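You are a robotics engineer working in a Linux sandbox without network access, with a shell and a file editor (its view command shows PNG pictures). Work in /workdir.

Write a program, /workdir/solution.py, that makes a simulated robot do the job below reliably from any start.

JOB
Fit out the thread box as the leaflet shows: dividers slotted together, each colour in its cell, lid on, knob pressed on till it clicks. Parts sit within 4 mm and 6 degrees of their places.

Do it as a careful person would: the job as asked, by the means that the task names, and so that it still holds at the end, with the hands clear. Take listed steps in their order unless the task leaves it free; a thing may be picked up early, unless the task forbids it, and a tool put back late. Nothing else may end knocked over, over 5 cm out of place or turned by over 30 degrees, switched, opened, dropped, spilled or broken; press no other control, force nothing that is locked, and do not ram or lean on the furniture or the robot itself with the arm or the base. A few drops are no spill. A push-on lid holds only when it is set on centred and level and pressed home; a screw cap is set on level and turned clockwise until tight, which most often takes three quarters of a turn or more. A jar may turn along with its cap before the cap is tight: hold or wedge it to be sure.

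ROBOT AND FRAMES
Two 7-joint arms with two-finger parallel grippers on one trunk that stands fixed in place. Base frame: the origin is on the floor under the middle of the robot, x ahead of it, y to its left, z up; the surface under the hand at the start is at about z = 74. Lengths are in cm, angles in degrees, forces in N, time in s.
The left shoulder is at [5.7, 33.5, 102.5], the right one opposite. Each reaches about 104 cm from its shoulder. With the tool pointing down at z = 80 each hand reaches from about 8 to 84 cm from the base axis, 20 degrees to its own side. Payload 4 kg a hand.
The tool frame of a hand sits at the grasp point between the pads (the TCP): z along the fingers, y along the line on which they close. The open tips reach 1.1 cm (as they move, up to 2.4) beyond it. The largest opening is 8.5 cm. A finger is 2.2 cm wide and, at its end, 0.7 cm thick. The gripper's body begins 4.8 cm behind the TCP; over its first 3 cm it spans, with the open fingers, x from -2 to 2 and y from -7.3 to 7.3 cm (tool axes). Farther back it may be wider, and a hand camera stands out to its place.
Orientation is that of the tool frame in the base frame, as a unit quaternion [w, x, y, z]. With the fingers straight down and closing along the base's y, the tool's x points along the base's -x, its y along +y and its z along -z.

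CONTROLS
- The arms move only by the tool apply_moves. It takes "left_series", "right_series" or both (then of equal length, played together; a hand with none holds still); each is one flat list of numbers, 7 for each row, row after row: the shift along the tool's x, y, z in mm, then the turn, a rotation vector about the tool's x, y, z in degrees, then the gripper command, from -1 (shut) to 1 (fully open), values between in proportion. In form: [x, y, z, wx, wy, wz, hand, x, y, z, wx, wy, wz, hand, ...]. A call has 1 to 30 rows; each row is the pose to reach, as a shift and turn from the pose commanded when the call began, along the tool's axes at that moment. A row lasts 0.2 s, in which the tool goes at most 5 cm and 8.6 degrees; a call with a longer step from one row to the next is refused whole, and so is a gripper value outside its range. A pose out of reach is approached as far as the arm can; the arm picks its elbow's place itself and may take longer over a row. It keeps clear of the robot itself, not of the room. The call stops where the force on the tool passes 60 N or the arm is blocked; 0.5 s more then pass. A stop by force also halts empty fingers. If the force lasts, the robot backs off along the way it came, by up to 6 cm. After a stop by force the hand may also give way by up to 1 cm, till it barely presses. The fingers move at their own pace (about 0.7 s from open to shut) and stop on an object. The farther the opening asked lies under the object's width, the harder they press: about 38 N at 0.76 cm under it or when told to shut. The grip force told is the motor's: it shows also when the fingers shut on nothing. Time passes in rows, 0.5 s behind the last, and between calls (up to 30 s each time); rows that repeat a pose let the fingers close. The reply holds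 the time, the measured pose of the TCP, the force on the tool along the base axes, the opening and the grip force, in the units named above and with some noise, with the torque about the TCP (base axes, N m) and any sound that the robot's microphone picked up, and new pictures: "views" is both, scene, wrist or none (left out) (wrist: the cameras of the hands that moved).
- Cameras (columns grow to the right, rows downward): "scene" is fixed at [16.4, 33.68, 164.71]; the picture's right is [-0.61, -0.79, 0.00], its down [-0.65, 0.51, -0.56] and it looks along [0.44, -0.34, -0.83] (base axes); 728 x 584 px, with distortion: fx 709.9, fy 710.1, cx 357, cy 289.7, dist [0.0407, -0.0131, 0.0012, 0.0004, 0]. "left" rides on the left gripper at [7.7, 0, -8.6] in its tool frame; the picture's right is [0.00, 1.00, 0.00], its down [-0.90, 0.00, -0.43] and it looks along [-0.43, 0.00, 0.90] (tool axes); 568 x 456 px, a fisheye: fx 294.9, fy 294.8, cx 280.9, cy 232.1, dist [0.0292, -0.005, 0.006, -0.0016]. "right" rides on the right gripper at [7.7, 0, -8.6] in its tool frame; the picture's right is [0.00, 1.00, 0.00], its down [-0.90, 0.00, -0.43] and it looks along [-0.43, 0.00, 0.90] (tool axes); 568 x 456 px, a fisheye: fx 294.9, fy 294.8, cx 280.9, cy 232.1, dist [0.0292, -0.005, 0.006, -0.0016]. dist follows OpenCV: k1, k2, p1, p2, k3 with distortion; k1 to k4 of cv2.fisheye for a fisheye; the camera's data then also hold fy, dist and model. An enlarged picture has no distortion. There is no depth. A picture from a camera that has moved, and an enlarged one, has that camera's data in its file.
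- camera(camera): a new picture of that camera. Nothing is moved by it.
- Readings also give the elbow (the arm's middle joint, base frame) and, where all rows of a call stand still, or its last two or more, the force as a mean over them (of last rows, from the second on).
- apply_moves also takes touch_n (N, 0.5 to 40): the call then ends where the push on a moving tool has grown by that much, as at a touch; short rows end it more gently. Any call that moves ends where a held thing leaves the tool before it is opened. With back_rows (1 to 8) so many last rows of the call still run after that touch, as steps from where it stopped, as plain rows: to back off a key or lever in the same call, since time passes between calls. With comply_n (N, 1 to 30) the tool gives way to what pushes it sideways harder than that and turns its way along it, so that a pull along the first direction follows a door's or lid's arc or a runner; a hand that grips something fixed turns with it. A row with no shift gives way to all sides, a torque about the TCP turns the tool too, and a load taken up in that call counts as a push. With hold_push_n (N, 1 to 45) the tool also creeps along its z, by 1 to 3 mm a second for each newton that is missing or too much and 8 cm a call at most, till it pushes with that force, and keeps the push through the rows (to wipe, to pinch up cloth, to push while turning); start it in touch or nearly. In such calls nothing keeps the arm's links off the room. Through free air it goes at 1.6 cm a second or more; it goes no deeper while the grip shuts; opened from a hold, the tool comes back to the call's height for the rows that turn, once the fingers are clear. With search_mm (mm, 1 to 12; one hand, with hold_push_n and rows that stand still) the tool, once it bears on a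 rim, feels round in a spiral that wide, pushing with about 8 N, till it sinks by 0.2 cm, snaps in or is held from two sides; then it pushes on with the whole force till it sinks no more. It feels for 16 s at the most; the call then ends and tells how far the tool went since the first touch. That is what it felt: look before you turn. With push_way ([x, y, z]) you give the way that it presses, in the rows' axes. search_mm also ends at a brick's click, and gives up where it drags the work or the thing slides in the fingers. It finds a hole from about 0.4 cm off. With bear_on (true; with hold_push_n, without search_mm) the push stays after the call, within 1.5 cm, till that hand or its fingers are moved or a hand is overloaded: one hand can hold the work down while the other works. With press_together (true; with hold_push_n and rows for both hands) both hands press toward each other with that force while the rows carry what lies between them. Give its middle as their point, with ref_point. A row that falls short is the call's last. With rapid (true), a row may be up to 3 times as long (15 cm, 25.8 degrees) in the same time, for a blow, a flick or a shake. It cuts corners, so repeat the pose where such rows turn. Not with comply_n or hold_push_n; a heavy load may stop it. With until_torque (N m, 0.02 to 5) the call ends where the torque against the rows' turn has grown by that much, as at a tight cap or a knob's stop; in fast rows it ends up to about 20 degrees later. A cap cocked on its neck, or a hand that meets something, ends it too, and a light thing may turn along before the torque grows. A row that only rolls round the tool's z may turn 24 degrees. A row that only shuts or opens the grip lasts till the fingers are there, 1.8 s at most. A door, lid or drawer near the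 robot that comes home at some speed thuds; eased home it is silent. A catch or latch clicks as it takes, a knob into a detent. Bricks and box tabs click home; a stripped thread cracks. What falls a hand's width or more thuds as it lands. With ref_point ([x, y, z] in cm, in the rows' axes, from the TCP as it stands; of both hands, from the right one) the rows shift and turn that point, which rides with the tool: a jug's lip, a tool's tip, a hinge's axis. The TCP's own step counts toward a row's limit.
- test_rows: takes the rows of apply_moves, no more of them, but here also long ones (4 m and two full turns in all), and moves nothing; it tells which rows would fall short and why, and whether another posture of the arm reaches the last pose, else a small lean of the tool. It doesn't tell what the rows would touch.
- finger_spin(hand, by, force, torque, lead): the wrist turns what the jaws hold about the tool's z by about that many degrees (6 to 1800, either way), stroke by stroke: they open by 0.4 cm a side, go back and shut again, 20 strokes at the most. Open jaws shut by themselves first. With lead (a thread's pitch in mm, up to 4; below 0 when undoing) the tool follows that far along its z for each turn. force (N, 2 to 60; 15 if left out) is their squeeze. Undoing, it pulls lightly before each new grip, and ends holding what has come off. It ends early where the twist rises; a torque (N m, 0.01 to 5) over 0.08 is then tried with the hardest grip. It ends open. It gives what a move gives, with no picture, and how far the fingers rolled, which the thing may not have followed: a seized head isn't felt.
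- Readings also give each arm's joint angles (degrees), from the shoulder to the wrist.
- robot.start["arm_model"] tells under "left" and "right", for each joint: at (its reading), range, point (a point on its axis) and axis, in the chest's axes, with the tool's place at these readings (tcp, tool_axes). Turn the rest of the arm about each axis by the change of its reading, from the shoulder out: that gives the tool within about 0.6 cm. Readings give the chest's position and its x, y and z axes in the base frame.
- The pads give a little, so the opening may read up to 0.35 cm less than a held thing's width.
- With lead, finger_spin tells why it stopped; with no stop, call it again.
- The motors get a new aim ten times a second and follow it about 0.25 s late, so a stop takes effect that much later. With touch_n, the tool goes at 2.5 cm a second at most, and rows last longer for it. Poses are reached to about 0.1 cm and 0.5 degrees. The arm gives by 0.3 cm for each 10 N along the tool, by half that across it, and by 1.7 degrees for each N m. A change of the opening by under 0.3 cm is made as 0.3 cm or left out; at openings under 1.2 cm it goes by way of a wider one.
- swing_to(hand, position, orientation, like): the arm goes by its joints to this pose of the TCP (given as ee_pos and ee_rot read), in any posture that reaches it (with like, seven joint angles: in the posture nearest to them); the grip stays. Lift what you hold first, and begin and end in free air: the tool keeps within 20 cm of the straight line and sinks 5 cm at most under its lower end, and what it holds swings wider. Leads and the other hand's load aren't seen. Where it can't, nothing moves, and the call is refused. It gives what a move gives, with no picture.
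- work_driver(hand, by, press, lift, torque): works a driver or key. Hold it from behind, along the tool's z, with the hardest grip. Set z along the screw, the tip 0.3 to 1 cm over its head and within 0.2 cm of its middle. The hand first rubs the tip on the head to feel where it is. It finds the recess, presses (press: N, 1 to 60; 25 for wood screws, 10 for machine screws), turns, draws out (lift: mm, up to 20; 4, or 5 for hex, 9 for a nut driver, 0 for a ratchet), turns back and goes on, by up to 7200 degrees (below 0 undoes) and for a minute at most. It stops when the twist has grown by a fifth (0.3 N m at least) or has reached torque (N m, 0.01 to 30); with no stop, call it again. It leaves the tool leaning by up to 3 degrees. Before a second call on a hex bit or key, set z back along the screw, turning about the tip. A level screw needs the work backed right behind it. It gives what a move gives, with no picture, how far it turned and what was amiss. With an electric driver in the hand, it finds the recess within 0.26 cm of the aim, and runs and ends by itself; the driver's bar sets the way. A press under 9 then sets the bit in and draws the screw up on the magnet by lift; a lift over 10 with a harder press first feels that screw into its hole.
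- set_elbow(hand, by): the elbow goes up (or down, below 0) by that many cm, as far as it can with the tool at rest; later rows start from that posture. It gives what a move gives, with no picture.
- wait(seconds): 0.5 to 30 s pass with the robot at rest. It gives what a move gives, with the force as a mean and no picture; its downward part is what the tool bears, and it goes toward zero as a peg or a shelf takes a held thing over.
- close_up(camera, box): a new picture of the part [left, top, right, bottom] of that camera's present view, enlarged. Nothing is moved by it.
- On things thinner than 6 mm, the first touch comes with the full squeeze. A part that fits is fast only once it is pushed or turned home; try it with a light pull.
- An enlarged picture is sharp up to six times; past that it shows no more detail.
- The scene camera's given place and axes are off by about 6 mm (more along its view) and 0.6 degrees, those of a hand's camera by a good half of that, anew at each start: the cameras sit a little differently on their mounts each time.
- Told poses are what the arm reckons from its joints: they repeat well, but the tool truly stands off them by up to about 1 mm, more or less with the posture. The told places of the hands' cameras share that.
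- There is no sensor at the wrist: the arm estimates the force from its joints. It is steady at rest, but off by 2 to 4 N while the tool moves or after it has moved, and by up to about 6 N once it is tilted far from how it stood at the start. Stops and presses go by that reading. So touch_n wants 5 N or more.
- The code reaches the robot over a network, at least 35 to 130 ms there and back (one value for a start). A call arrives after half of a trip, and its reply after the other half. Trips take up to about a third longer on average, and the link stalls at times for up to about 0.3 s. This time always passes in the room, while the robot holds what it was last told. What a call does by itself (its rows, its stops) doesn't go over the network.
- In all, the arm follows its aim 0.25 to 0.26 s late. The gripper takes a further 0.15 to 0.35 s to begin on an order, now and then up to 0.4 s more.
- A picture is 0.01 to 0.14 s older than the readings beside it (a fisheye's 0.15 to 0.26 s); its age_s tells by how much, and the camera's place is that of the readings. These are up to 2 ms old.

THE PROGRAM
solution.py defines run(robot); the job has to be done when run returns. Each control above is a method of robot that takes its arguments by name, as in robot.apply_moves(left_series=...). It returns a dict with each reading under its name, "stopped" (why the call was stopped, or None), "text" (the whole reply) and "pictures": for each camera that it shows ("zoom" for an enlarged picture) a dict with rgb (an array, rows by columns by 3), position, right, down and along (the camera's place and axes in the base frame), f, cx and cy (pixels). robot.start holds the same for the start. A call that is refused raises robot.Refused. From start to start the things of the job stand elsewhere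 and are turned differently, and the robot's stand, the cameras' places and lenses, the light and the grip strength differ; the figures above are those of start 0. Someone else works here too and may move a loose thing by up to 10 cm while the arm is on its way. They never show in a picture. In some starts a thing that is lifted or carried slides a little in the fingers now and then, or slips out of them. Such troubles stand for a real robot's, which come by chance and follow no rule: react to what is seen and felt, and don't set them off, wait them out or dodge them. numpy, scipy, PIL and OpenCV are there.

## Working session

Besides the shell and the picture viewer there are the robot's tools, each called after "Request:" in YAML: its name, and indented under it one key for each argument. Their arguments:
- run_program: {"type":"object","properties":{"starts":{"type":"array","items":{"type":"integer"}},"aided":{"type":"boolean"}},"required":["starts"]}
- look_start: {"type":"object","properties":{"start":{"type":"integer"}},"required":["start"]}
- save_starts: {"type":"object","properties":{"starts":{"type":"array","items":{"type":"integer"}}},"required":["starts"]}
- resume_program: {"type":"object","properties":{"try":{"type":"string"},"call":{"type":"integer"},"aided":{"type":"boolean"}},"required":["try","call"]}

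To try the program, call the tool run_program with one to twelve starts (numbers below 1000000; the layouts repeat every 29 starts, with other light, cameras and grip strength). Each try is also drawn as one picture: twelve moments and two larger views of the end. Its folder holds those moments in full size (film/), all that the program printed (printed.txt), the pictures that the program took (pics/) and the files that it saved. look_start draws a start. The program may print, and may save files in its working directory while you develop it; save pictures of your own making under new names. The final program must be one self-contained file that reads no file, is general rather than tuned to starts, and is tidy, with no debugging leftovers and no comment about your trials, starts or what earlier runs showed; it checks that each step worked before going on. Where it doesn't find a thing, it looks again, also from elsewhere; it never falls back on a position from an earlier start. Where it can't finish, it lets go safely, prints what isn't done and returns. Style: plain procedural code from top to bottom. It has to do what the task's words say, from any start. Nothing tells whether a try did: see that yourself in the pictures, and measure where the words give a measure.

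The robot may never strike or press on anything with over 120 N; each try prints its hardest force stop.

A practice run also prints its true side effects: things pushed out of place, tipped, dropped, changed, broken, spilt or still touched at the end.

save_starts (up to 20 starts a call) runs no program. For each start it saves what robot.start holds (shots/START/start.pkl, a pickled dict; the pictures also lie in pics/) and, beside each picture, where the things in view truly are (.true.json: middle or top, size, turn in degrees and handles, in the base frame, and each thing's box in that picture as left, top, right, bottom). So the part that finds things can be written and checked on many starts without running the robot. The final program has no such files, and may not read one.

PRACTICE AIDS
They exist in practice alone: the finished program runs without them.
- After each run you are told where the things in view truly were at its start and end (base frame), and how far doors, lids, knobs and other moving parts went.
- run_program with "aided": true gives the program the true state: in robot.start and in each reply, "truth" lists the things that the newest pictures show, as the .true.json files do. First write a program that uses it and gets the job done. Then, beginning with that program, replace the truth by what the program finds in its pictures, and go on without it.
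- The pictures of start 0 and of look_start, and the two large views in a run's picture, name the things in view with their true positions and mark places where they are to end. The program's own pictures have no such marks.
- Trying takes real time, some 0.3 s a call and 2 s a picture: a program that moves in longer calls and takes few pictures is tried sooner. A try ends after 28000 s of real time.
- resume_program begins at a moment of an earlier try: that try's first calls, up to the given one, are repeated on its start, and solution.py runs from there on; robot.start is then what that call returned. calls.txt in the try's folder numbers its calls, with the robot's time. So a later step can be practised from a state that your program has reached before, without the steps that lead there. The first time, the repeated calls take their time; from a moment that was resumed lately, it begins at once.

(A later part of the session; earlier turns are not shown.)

View /workdir/view/m.png

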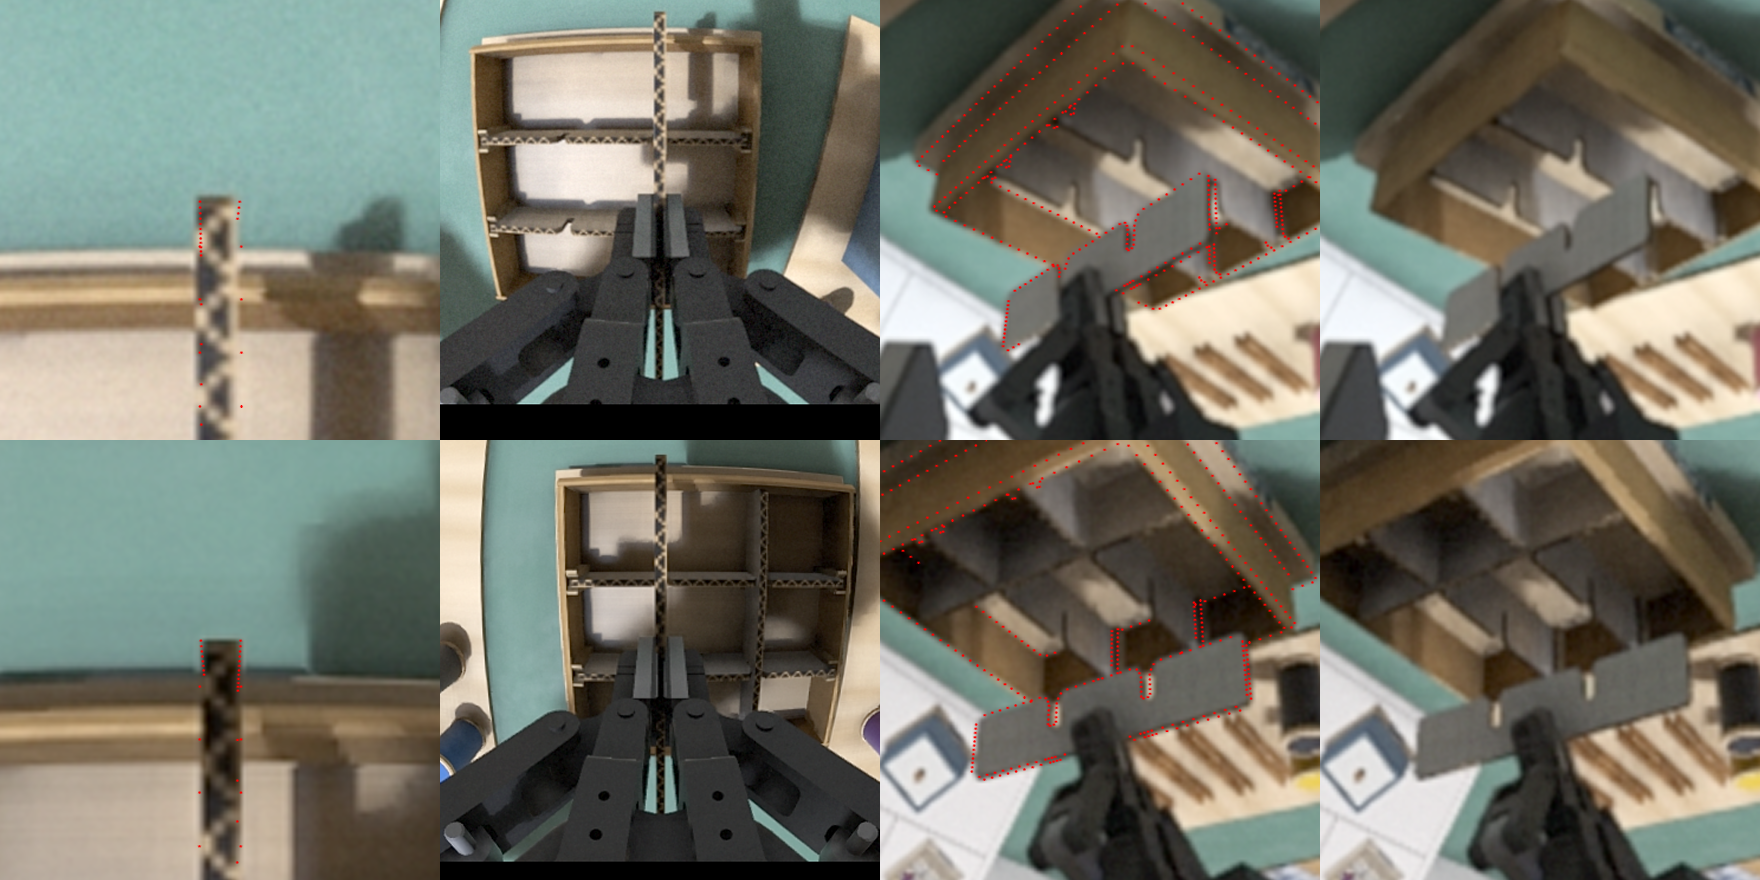

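```bash
cd /workdir; ls; wc -l src/*.py; cat mk.sh; cat src/a_base.py src/b_motion.py
```

```text
__pycache__
cal.pkl
cal_116.pkl
cal_122.pkl
dv.py
leaf.py
lib0.py
lv.py
m0.pkl
m1.py
m2.py
m3.py
m4.py
m5.py
m6.py
mk.sh
mont.py
mv.py
ortho.py
p1.py
pics
runs
shots
solution.py
src
src_old
src_v2
start0
tab.py
tr.sh
v1.py
v10.py
v2.py
v3.py
v4.py
v5.py
v6.py
v7.py
v8.py
v9.py
view
vt.py
w1.py
w2.py
   91 src/a_base.py
  104 src/b_motion.py
  179 src/c_shapes.py
  194 src/d_vision.py
   62 src/dev_log.py
  233 src/e_find.py
  172 src/f_plan.py
  195 src/g_look.py
  182 src/h_job.py
   46 src/t_geom.py
   42 src/t_mech.py
   28 src/t_mech2.py
   23 src/t_mech3.py
   17 src/t_survey.py
 1568 total
#!/bin/bash
cd /workdir; cat src/a_base.py src/b_motion.py src/c_shapes.py src/d_vision.py src/e_find.py src/f_plan.py src/g_look.py src/h_job.py > solution.py
[ "$1" = final ] || cat src/dev_log.py >> solution.py
python3 -m pyflakes solution.py 2>/dev/null | grep -v redefinition; python3 -m py_compile solution.py; wc -l solution.py
"""Fit out the thread box: dividers, nine reels, lid and knob, in the leaflet's order.

Lengths are in cm and angles in degrees; poses are 4 x 4 matrices in the base frame.
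Things are found by fitting the edges of their known shapes to hand-camera pictures.
"""
import functools
import itertools

import cv2
import numpy as np
from scipy.optimize import linear_sum_assignment
from scipy.spatial.transform import Rotation

X, Y, Z = np.eye(3)
SIDE = {"left": 1, "right": -1}
TABLE, BOARD = 74.0, 0.6                       # height of the table, thickness of the parts boards
UPPER_ARM, FOREARM, WRIST = 42.1, 31.4, 30.95
OTHER = {"left": "right", "right": "left"}

state = {}                                     # robot, newest readings, camera mounts, known things


class Setback(Exception):
    """A step went otherwise than planned: the things have to be looked at anew."""


# ---------------------------------------------------------------- geometry

def turn(vector):
    return Rotation.from_rotvec(np.asarray(vector, float), degrees=True).as_matrix()


def turn_vector(R):
    return Rotation.from_matrix(R).as_rotvec(degrees=True)


def frame(p=(0, 0, 0), R=np.eye(3)):
    T = np.eye(4)
    T[:3, :3], T[:3, 3] = R, p
    return T


def inverse(T):
    return frame(-T[:3, :3].T @ T[:3, 3], T[:3, :3].T)


def carry(T, points):
    return np.asarray(points, float) @ T[:3, :3].T + T[:3, 3]


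def nudged(T, step):
    """T shifted and turned along its own axes by the six numbers of step."""
    return T @ frame(step[:3], turn(step[3:]))


def shifted(T, by):
    return frame(T[:3, 3] + by, T[:3, :3])


def unit(v):
    return v / (np.linalg.norm(v, axis=-1, keepdims=True) + 1e-12)


def wrap(angle, period=360.0):
    return (angle + period / 2) % period - period / 2


def heading(v):
    return np.degrees(np.arctan2(v[1], v[0]))


def angle_between(a, b):
    return np.degrees(np.arccos(np.clip(np.sum(unit(a) * unit(b), -1), -1, 1)))


def angle_about(a, b, axis):
    return np.degrees(np.arctan2(np.sum(np.cross(a, b) * axis, -1), np.sum(a * b, -1)))


def grid(*ranges):
    return np.array(list(itertools.product(*ranges)), float)


def aim(yaw, pitch=0.0, roll=0.0):
    """Fingers down with the camera toward yaw; a positive pitch swings them toward the camera's side."""
    return turn(Z * yaw) @ np.diag([1.0, -1, -1]) @ turn(X * roll) @ turn(Y * pitch)


LENS = frame((7.7, 0, -8.6), np.array([[0, 1, 0], [-0.9028, 0, -0.43], [-0.43, 0, 0.9028]]).T)   # camera in the tool frame
MOUNT_PLAY = np.array([0.3, 0.3, 0.4, 0.4, 0.4, 0.4])


# ---------------------------------------------------------------- arms

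def call(name, **arguments):
    reply = getattr(state["robot"], name)(**arguments)
    state["reply"] = {**state["reply"], **reply}
    if state["load"]:
        state["load"]["thing"]["pose"] = tool(state["load"]["hand"]) @ state["load"]["hold"]
    return reply


def tool(hand):
    w, x, y, z = state["reply"][hand + "_ee_rot"]
    return frame(state["reply"][hand + "_ee_pos"], Rotation.from_quat([x, y, z, w]).as_matrix())


def gap(hand):
    return state["reply"][hand + "_finger_gap"]


def posture(hand, T):
    """Joint angles with the elbow high that give the tool pose T, and their strain (inf: out of reach)."""
    side, shoulder = SIDE[hand], state["shoulder"][hand]
    span = T[:3, 3] - WRIST * T[:3, 2] - shoulder
    reach = np.linalg.norm(span)
    if not 30 < reach < UPPER_ARM + FOREARM - 0.9:
        return None, np.inf
    along = span / reach
    up = unit(Z - along[2] * along)
    swivel = np.arange(-30.0, 41, 5)
    foot = (UPPER_ARM ** 2 - FOREARM ** 2 + reach ** 2) / (2 * reach)
    out = np.outer(np.cos(np.radians(swivel)), up) + np.outer(np.sin(np.radians(swivel)), side * np.cross(up, along))
    elbow = foot * along + np.sqrt(UPPER_ARM ** 2 - foot ** 2) * out
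    upper, fore = unit(elbow), unit(span - elbow)
    axis2, axis4 = unit(np.cross(Z, upper)), unit(np.cross(upper, fore))
    axis6 = unit(np.cross(fore, T[:3, 2]))
    axis6 *= np.where(np.sum(axis6 * axis4, 1) < 0, -1, 1)[:, None]
    q = np.stack([-side * np.degrees(np.arctan2(upper[:, 1], upper[:, 0])), angle_between(upper, Z),
                  side * angle_about(axis2, axis4, upper), angle_between(upper, fore),
                  side * angle_about(axis4, axis6, fore), angle_about(fore, T[:3, 2], axis6),
                  side * angle_about(axis6, -T[:3, 1], T[:3, 2])], 1)
    strain = ((swivel - 5) / 50) ** 2 + (np.maximum(abs(q) - [90, 90, 90, 120, 70, 95, 120], 0) ** 2).sum(1) / 900
    strain += (np.maximum(45 - q[:, 3], 0) / 20) ** 2 + (np.maximum(20 - abs(q[:, 5]), 0) / 25) ** 2
    strain[(abs(q) > [165, 120, 165, 140, 165, 112, 163]).any(1)] = np.inf
    return q[strain.argmin()], strain.min()


def lean_and_yaw(hand, T):
    """The tool's lean off the vertical and its yaw, counted without a jump over the wrist's whole range."""
    lean = unit(np.cross(-Z, T[:3, 2])) * angle_between(-Z, T[:3, 2])
    outward = heading(T[:3, 3] - WRIST * T[:3, 2] - state["shoulder"][hand])
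    return lean, outward + wrap(heading(turn(-lean) @ T[:3, 0]) - outward)


def send(hand, poses, **options):
    start = inverse(tool(hand))
    command = float(np.clip(state["opening"][hand] / 4.25 - 1, -1, 1))
    rows = []
    for T in poses:
        step = start @ T
        rows += [*(10 * step[:3, 3]), *turn_vector(step[:3, :3]), command]
    return call("apply_moves", **{hand + "_series": [float(v) for v in rows]}, **options)["stopped"]


def move(hand, goal, step=4.0, rest=0, detour=lambda T: T, **options):
    """Go straight to the pose goal, easing in and out. Returns why the move was stopped, or None."""
    for _ in range(6):
        start = tool(hand)
        (lean, yaw), (end_lean, end_yaw) = lean_and_yaw(hand, start), lean_and_yaw(hand, goal)
        way, tip, twist = goal[:3, 3] - start[:3, 3], end_lean - lean, end_yaw - yaw
        count = int(1.25 * max(np.linalg.norm(way) / step, (abs(twist) + np.linalg.norm(tip)) / 7.5)) + 1
        shares = np.arange(1, count + 1) / count
        shares -= 0.04 * np.sin(2 * np.pi * shares)
        poses = [detour(frame(start[:3, 3] + s * way, turn(lean + s * tip) @ aim(yaw + s * twist))) for s in shares]
        if count <= 26:
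            return send(hand, poses + [goal] * rest, **options)
        stopped = send(hand, poses[:min(22, count // 2)], **options)
        if stopped:
            return stopped
    return "the arm does not get there"


def swing(hand, goal):
    """Carry the empty hand through free air by its joints, into a well-behaved posture."""
    x, y, z, w = Rotation.from_matrix(goal[:3, :3]).as_quat()
    call("swing_to", hand=hand, position=goal[:3, 3].tolist(), orientation=[float(v) for v in (w, x, y, z)],
         like=posture(hand, goal)[0].tolist())


def set_opening(hand, opening):
    state["opening"][hand] = opening
    here = tool(hand)
    return send(hand, [here] * 4)


def start_state(robot):
    model = robot.start["arm_model"]
    chest = np.array(robot.start["chest position"])
    state.clear()
    state.update(robot=robot, reply=robot.start, things={}, load=None, wall=-np.inf,
                 front_known=False, contents_checked=False, clicked=False,
                 opening={hand: 8.5 for hand in SIDE}, mount={hand: np.eye(4) for hand in SIDE},
                 wood={hand: np.array([0.12, -0.19, 0]) for hand in SIDE},
                 shoulder={hand: chest + model[hand]["point"][1] for hand in SIDE})
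```

```bash
cd /workdir; cat src/c_shapes.py src/d_vision.py
```

```text
# ---------------------------------------------------------------- shapes
# A solid is (pose, half sizes, is_drum); an edge sample is a point followed by the edge's direction.

def block(middle, half):
    return frame(middle), np.array(half, float), False


def drum(radius, low, high):
    return frame((0, 0, (low + high) / 2)), np.array([radius, radius, (high - low) / 2]), True


def link(a, b, half_width, half_thickness):
    a, b = np.array(a, float), np.array(b, float)
    along = unit(b - a)
    axes = np.stack([X, np.cross(along, X), along], 1)
    return frame((a + b) / 2, axes), np.array([half_width, half_thickness, np.linalg.norm(b - a) / 2 + 0.6]), False


def placed(solids, T):
    return [(T @ pose, half, is_drum) for pose, half, is_drum in solids]


def all_round(solid):
    return [copy for quarter in range(4) for copy in placed([solid], frame(R=turn(Z * 90 * quarter)))]


def line(a, b, spacing=0.4):
    a, b = np.array(a, float), np.array(b, float)
    count = max(1, round(np.linalg.norm(b - a) / spacing))
    shares = (np.arange(count)[:, None] + 0.5) / count
    return np.hstack([a + shares * (b - a), np.tile(unit(b - a), (count, 1))])


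def path(corners, spacing=0.4):
    return np.vstack([line(a, b, spacing) for a, b in zip(corners, corners[1:])])


def oblong(x, y, z, spacing=0.6):
    return path([(x, y, z), (-x, y, z), (-x, -y, z), (x, -y, z), (x, y, z)], spacing)


def circle(radius, z, count=32):
    a = np.linspace(0, 2 * np.pi, count, endpoint=False)
    return np.stack([radius * np.cos(a), radius * np.sin(a), z + 0 * a, -np.sin(a), np.cos(a), 0 * a], 1)


def mirrored(edges, *axes):
    for axis in axes:
        edges = np.vstack([edges, edges * np.tile(1 - 2 * axis, 2)])
    return edges


def guide_edges():
    ribs = [path([(7.9, 2.7 + s * 0.65, 5.45), (7.3, 2.7 + s * 0.65, 5.45), (7.3, 2.7 + s * 0.65, 2.2)], 0.3) for s in (1, -1)]
    slots = [line((7.3, 2.7 + s * 0.24, 4.8), (7.3, 2.7 + s * 0.24, 2.2), 0.3) for s in (1, -1)]
    return mirrored(np.vstack(ribs + slots), X, Y)


def slot_edges():
    corners = [(2.15, 1.8), (2.46, 1.3), (2.46, 0), (2.94, 0), (2.94, 1.3), (3.25, 1.8)]
    return mirrored(path([(x, 0.2, z) for x, z in corners], 0.25), X, Y)


def divider_edges():
    rim = np.vstack([line((0, 0.2, 1.8), (2.1, 0.2, 1.8), 0.5), line((3.3, 0.2, 1.8), (7.5, 0.2, 1.8), 0.5),
                     line((0, 0.2, -1.8), (2.1, 0.2, -1.8), 0.5), line((3.3, 0.2, -1.8), (7.5, 0.2, -1.8), 0.5),
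                     line((7.8, 0.2, -1.5), (7.8, 0.2, 1.5), 0.25)])
    ends = mirrored(line((7.75, -0.2, 1.6), (7.75, 0.2, 1.6), 0.1), X, Z)
    backs = line((2.3, 0.2, -1.8), (3.1, 0.2, -1.8), 0.2)
    return np.vstack([mirrored(np.vstack([rim, backs]), X, Y), ends, slot_edges()])


# The box and the lid have their origin under the middle, the other things in it.
# "barrels" are round sides, whose outline depends on where they are seen from.
SHAPES = {
    "box": dict(
        solids=[block((0, 0, 1), (9.5, 9.5, 1))] + all_round(block((8.12, 0, 3.6), (0.22, 8.34, 1.6)))
        + all_round(block((8, 0, 5.4), (0.1, 8.1, 0.2))),
        edges=np.vstack([oblong(7.9, 7.9, 5.6), oblong(8.34, 8.34, 5.2), oblong(7.9, 7.9, 2.03), oblong(8.36, 8.36, 2.03),
                         oblong(9.5, 9.5, 2), guide_edges()]),
        barrels=[]),
    "lid": dict(
        solids=all_round(block((8.8, 0, 3.2), (0.2, 9, 3.2))) + all_round(block((8.3, 0, 6.3), (0.7, 9, 0.12)))
        + [drum(0.9, 6.3, 6.5), drum(0.25, 6.5, 7.2)],
        edges=np.vstack([oblong(9, 9, 6.44), oblong(7.6, 7.6, 6.44), oblong(9, 9, 0), circle(0.9, 6.5)]),
        barrels=[]),
    "divider": dict(solids=[block((0, 0, 0), (7.8, 0.2, 1.8))], edges=divider_edges(), barrels=[]),
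    "reel": dict(
        solids=[drum(1.6, -2.9, 2.9), drum(1.75, 2.6, 2.85), drum(1.75, -2.85, -2.6)],
        edges=mirrored(np.vstack([circle(1.42, 2.9, 40), circle(1.73, 2.8, 24), circle(1.67, 2.6, 24)]), Z),
        barrels=[(1.6, -2.4, 2.4)]),
    "knob": dict(
        solids=[drum(1.13, -0.12, 1.03), drum(0.65, -1.1, -0.12)],
        edges=np.vstack([circle(1.14, 1.02), circle(1.16, -0.1), circle(0.65, -1.1, 16)]),
        barrels=[(1.2, 0.0, 0.9), (0.65, -1.05, -0.15)]),
}


def solids_of(things):
    return [solid for thing in things for solid in placed(SHAPES[thing["kind"]]["solids"], thing["pose"])]


def edges_of(thing, eye):
    """Edge samples of a thing in the base frame, for a camera at eye."""
    shape, pose = SHAPES[thing["kind"]], thing["pose"]
    eye = carry(inverse(pose), eye)
    parts = [shape["edges"]]
    for radius, low, high in shape["barrels"]:
        spread = np.arccos(min(radius / np.hypot(eye[0], eye[1]), 1))
        for a in np.arctan2(eye[1], eye[0]) + np.array([spread, -spread]):
            foot = radius * np.array([np.cos(a), np.sin(a), 0])
            parts.append(line(foot + low * Z, foot + high * Z, 0.25))
    edges = np.vstack(parts)
    return np.hstack([carry(pose, edges[:, :3]), edges[:, 3:] @ pose[:3, :3].T])


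def tip_reach(opening):
    """How far the fingertips stand beyond the TCP."""
    return 0.94 * np.sqrt(5.7 ** 2 - (opening / 2 - 0.5) ** 2) - 2.93


def finger_solids(opening):
    tip, half = tip_reach(opening), opening / 2
    solids = [block((0, 0, -6), (2, 3, 1.3))]
    for s in (1, -1):
        solids += [block((0, s * (half + 0.35), tip - 1.88), (1.1, 0.35, 1.88)),
                   block((0, s * (half + 1.05), tip - 2.6), (0.73, 0.35, 1.95)),
                   link((0, s * 1.3, -8), (0, s * (half + 0.8), tip - 4.8), 2.0, 0.7),
                   link((0, s * (half + 1), tip - 4.9), (0, s * (half + 2.7), tip - 5.1), 0.75, 0.6),
                   link((0, s * (half + 2.7), tip - 5.1), (0, s * (6.1 + 0.08 * opening), -6.6 - 0.28 * opening), 0.75, 0.65)]
    return solids


def hand_solids(opening):
    return finger_solids(opening) + [drum(4.1, -16, -7), drum(4.3, -34, -16), block((-4.4, 0, -10.4), (1.3, 2, 2.2)),
                                     block((8.2, 0, -10.4), (1.9, 1.5, 1.3)), block((5.7, 0, -15), (2.4, 4.8, 2.8))]


@functools.lru_cache(None)
def hand_points(opening):
    """Points on the hand's surface, in the tool frame."""
    found = []
    for pose, half, is_drum in hand_solids(opening):
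        points = grid(*(np.linspace(-h, h, int(2 * h / np.clip(half.max() / 3, 0.6, 2)) + 2) for h in half))
        points = points[(abs(points) > half - 1e-6).any(1)]
        if is_drum:
            points[:, :2] = unit(points[:, :2]) * abs(points[:, :2]).max(1, keepdims=True)
        found.append(carry(pose, points))
    return np.vstack(found)


def in_solids(solids, points):
    """The points in each solid's own frame, with the solids' half sizes and which of them are drums."""
    poses, halves, drums = (np.array(column) for column in zip(*solids))
    return (points - poses[:, None, :3, 3]) @ poses[:, :3, :3], halves[:, None], drums


def distance_to(solids, points):
    """Signed distance from each point to the nearest solid."""
    out, halves, drums = in_solids(solids, points)
    out = abs(out)
    out[drums, :, 0], out[drums, :, 1] = np.hypot(out[drums, :, 0], out[drums, :, 1]), -9
    out -= halves
    return (np.linalg.norm(np.maximum(out, 0), axis=-1) + np.minimum(out.max(-1), 0)).min(0)


def hidden(solids, eye, points, margin):
    """Which points the solids, grown by margin, hide from the eye."""
    start, halves, drums = in_solids(solids, points)
    way, halves = in_solids(solids, eye[None])[0] - start, halves + margin
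    with np.errstate(all="ignore"):
        near, far = -halves / abs(way) - start / way, halves / abs(way) - start / way
        a, d = start[drums, :, :2], way[drums, :, :2]
        dd, ad = (d * d).sum(-1), (a * d).sum(-1)
        root = np.sqrt(ad ** 2 - dd * ((a * a).sum(-1) - halves[drums, :, 0] ** 2))
        near[drums, :, :2], far[drums, :, :2] = ((-ad - root) / dd)[..., None], ((root - ad) / dd)[..., None]
        return (np.maximum(near.max(-1), 0) < np.minimum(far.min(-1), 1)).any(0)


# ---------------------------------------------------------------- pictures

def edge_field(rgb):
    """Per pixel, a complex number: twice the direction across the edge there, and how clear that is (0 to 1)."""
    logs = np.log(cv2.GaussianBlur(rgb, (0, 0), 0.8) + 15)
    slope = ((cv2.Sobel(logs, -1, 1, 0) + 1j * cv2.Sobel(logs, -1, 0, 1)) ** 2).sum(-1) / 64
    return slope / (abs(slope) + cv2.GaussianBlur(abs(slope), (0, 0), 2.5) + 0.035 ** 2)


def picture_from(data, hand):
    """A hand camera's picture, with the hand's pose and opening when it was taken."""
    rgb = data["rgb"].astype(np.float32)
    told = frame(carry(tool(hand), LENS[:3, 3]), np.stack([data["right"], data["down"], data["along"]], 1))
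    hands = placed(finger_solids(gap(hand)), tool(hand)) + placed(hand_solids(gap(OTHER[hand])), tool(OTHER[hand]))
    return dict(hand=hand, told=told, hands=hands, rgb=rgb, field=edge_field(rgb),
                focal=np.array([data["f"], data["fy"]]), middle=np.array([data["cx"], data["cy"]]), bend=data["dist"])


def camera_pose(picture):
    return picture["told"] @ state["mount"][picture["hand"]]


def eye_of(picture):
    return camera_pose(picture)[:3, 3]


def project(picture, points):
    points = carry(inverse(camera_pose(picture)), points)
    off = np.linalg.norm(points[..., :2], axis=-1, keepdims=True) + 1e-9
    angle = np.minimum(np.arctan2(off, points[..., 2:]), 1.3)
    bent = angle * np.polyval([*picture["bend"][::-1], 1], angle ** 2)
    return points[..., :2] * bent / off * picture["focal"] + picture["middle"]


def sample(image, pixels):
    spots = pixels.astype(np.float32).reshape(len(pixels), -1, 2)
    values = cv2.remap(image, spots, None, cv2.INTER_LINEAR, borderMode=cv2.BORDER_REPLICATE)
    return values.reshape(pixels.shape[:-1] + image.shape[2:])


def seen(picture, points, solids=()):
    """Which points the picture shows, given the hands in front of it and these solids."""
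    pixels, (height, width) = project(picture, points), picture["field"].shape
    shown = (pixels > 4).all(1) & (pixels < [width - 5, height - 5]).all(1)
    shown &= np.linalg.norm((pixels - picture["middle"]) / picture["focal"], axis=1) < 1.05
    for blockers, margin in ((picture["hands"], 0.2), (solids, -0.04)):
        if len(blockers) and shown.any():
            shown[shown] = ~hidden(blockers, eye_of(picture), points[shown], margin)
    return shown


def seen_edges(picture, thing, others):
    edges = edges_of(thing, eye_of(picture))
    near = [other for other in others if other is not thing and np.linalg.norm(place(other) - place(thing)) < 22]
    return edges[seen(picture, edges[:, :3], solids_of([thing] + near))]


def across(picture, edges):
    """Pixel places of edge samples, and the unit normals of the edges there."""
    pixels = project(picture, edges[..., :3])
    along = unit(project(picture, edges[..., :3] + 0.02 * edges[..., 3:]) - pixels)
    return pixels, np.stack([-along[..., 1], along[..., 0]], -1)


def agreement(picture, pixels, normals):
    """How clearly the picture shows edges with these normals at these pixels (-1 to 1)."""
    height, width = picture["field"].shape
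    column, row = np.moveaxis(np.clip(np.rint(pixels), 0, [width - 1, height - 1]).astype(int), -1, 0)
    return (picture["field"][row, column] * (normals[..., 0] - 1j * normals[..., 1]) ** 2).real


def best_shift(picture, pixels, normals, reach):
    """The shift of all these edge samples together, by up to reach pixels, that suits the picture best."""
    steps = np.arange(-round(reach), round(reach) + 1)
    shifts = grid(steps, steps)
    merit = agreement(picture, pixels + shifts[:, None], normals).mean(1)
    return shifts[np.argmax(merit * (1 - 0.15 * (shifts ** 2).sum(1) / (reach + 1) ** 2))]


def nearest_edges(picture, pixels, normals, reach):
    """For each sample: the offset along its normal to the likeliest edge, and how clear that edge is (0 to 1)."""
    offsets = np.arange(-reach - 1.5, reach + 1.6, 0.5)
    spots = pixels[:, None] + offsets[:, None] * normals[:, None]
    along = np.stack([normals[:, 1], -normals[:, 0]], -1)[:, None]
    colours = sum(sample(picture["rgb"], spots + k * along) for k in (-1.5, -0.5, 0.5, 1.5)) / 4
    slope = np.linalg.norm(colours[:, 3:] + colours[:, 2:-1] - colours[:, 1:-2] - colours[:, :-3], axis=-1) / 2
    offsets = offsets[:-3] + 0.75
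    contrast = slope / (colours.mean((1, 2))[:, None] + 40)
    peak = (slope[:, 1:-1] >= slope[:, :-2]) & (slope[:, 1:-1] > slope[:, 2:])
    merit = peak * np.sqrt(contrast[:, 1:-1]) * np.exp(-(offsets[1:-1] / reach) ** 2)
    rows, best = np.arange(len(pixels)), merit.argmax(1) + 1
    before, at, after = slope[rows, best - 1], slope[rows, best], slope[rows, best + 1]
    fine = np.clip(0.25 * (after - before) / (2 * at - before - after + 1e-6), -0.25, 0.25)
    clear = contrast[rows, best] ** 2
    return offsets[best] + fine, peak.any(1) * clear / (clear + 0.06 ** 2)


# ---------------------------------------------------------------- fitting things to pictures
# A thing is a dict: its kind, its pose, and how far that pose may be off ("play": three shifts and
# three turns, along the base's axes or along the thing's "axes").

def place(thing):
    return thing["pose"][:3, 3]


def edge_equations(picture, thing, others, search):
    """Edge points of a thing, how each moves across its edge per cm (pixels), its offset (pixels) and its weight."""
    edges = seen_edges(picture, thing, others)
    if len(edges) < 12:
        return None
    points, (pixels, normals) = edges[:, :3], across(picture, edges)
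    scale = picture["focal"][0] / np.linalg.norm(points.mean(0) - eye_of(picture))
    shift = best_shift(picture, pixels, normals, search * scale) if search else np.zeros(2)
    offsets, weights = nearest_edges(picture, pixels + shift, normals, round(np.clip(0.14 * scale, 2, 4)))
    weights *= 0.2 + np.clip(agreement(picture, pixels + shift + offsets[:, None] * normals, normals), 0, 1)
    slopes = np.stack([((project(picture, points + 0.01 * axis) - pixels) * normals).sum(1) / 0.01 for axis in (X, Y, Z)], 1)
    return points, slopes, offsets + normals @ shift, weights


def levers(points, slopes, origin, axes):
    return np.hstack([slopes @ axes, np.radians(np.cross(points - origin, slopes)) @ axes])


def fit(things, pictures, others=(), searches=(0.5, 0, 0), mounts=False):
    """Adjust the things' poses, and with mounts also how the cameras sit, till edges and pictures agree."""
    first = [thing["pose"] for thing in things] + [state["mount"][hand] for hand in SIDE]
    play = np.concatenate([thing["play"] for thing in things] + [MOUNT_PLAY * (1 if mounts else 1e-4)] * 2)
    total = np.zeros((len(first), 6))
    for search in searches:
        rows, offsets, weights = [], [], []
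        for picture, (i, thing) in itertools.product(pictures, enumerate(things)):
            found = edge_equations(picture, thing, [*things, *others], search)
            if found:
                camera, row = camera_pose(picture), np.zeros((len(found[0]), len(first), 6))
                row[:, i] = levers(*found[:2], place(thing), thing.get("axes", np.eye(3)))
                row[:, len(things) + list(SIDE).index(picture["hand"])] = -levers(*found[:2], camera[:3, 3], camera[:3, :3])
                rows.append(row.reshape(len(row), -1) * play)
                offsets.append(found[2])
                weights.append(found[3])
        if not rows:
            return
        rows, offsets, weights = np.vstack(rows), np.concatenate(offsets), np.concatenate(weights)
        step = np.zeros(len(play))
        for width in (8, 3, 1.5, 1) if search else (1.5, 1, 0.7):
            weighed = rows.T * (0.5 * weights / (1 + ((offsets - rows @ step) / width) ** 2))
            step = np.linalg.solve(weighed @ rows + np.eye(len(play)), weighed @ offsets - total.ravel() / play)
        total += (step * play).reshape(-1, 6)
        for thing, pose, change in zip(things, first, total):
            axes = thing.get("axes", np.eye(3))
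            thing["pose"] = frame(pose[:3, 3] + axes @ change[:3], turn(axes @ change[3:]) @ pose[:3, :3])
        if mounts:
            state["mount"] = {hand: nudged(pose, change) for hand, pose, change in zip(SIDE, first[-2:], total[-2:])}


def evidence(thing, pictures, others=()):
    """How well the pictures show the thing's edges where they should be: about 0 for nothing, 0.5 for a clear sight."""
    marks = [agreement(picture, *across(picture, seen_edges(picture, thing, others))) for picture in pictures]
    marks = np.concatenate(marks)
    return marks.sum() / (len(marks) + 20)


def plane_field(pictures, low, high, z, step):
    """The edges that the pictures agree on in a level plane, as in edge_field; rows run along y, columns along x."""
    xs, ys = (np.arange(a + 1.5 * step, b, 4 * step) for a, b in zip(low, high))
    points = grid(ys, xs, [z])[:, [1, 0, 2]]
    total, count = 0, 0.6
    for picture in pictures:
        steep = np.clip(unit(eye_of(picture) - points)[:, 2] - 0.5, 0, 0.4) / 0.4
        layers = np.column_stack([project(picture, points), steep * seen(picture, points)])
        layers = cv2.resize(layers.reshape(len(ys), len(xs), 3).astype(np.float32), None, fx=4, fy=4)
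        total = total + layers[..., 2] * edge_field(sample(picture["rgb"], layers[..., :2]))
        count = count + layers[..., 2]
    return total / count


def scan(pictures, low, high, z, outline, yaws, step=0.15, blur=1.0):
    """Where a flat outline shows in a level plane: a list of (x, y, yaw), the best first."""
    field = plane_field(pictures, low, high, z, step)
    layers = [cv2.GaussianBlur(part.astype(np.float32), (0, 0), blur) for part in (field.real, field.imag)]
    half = int(np.linalg.norm(outline[:, :2], axis=1).max() / step) + 2
    merits = []
    for yaw in yaws:
        R = turn(Z * yaw)
        (column, row, _), along = np.rint(R @ outline[:, :3].T / step).astype(int) + half, R @ outline[:, 3:].T
        kernel = np.zeros((2 * half + 1,) * 2, np.complex64)
        np.add.at(kernel, (row, column), -(along[0] + 1j * along[1]) ** 2 / len(outline))
        merits.append(sum(cv2.filter2D(layer, -1, np.ascontiguousarray(part), borderType=cv2.BORDER_CONSTANT)
                          for layer, part in zip(layers, (kernel.real, kernel.imag))))
    merit, which = np.max(merits, 0), np.argmax(merits, 0)
    rows, columns = np.nonzero((merit == cv2.dilate(merit, np.ones((round(2 / step),) * 2))) & (merit > 0.07))
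    peaks = sorted(zip(-merit[rows, columns], rows, columns))
    return [(low[0] + column * step, low[1] + row * step, yaws[which[row, column]]) for _, row, column in peaks]
```

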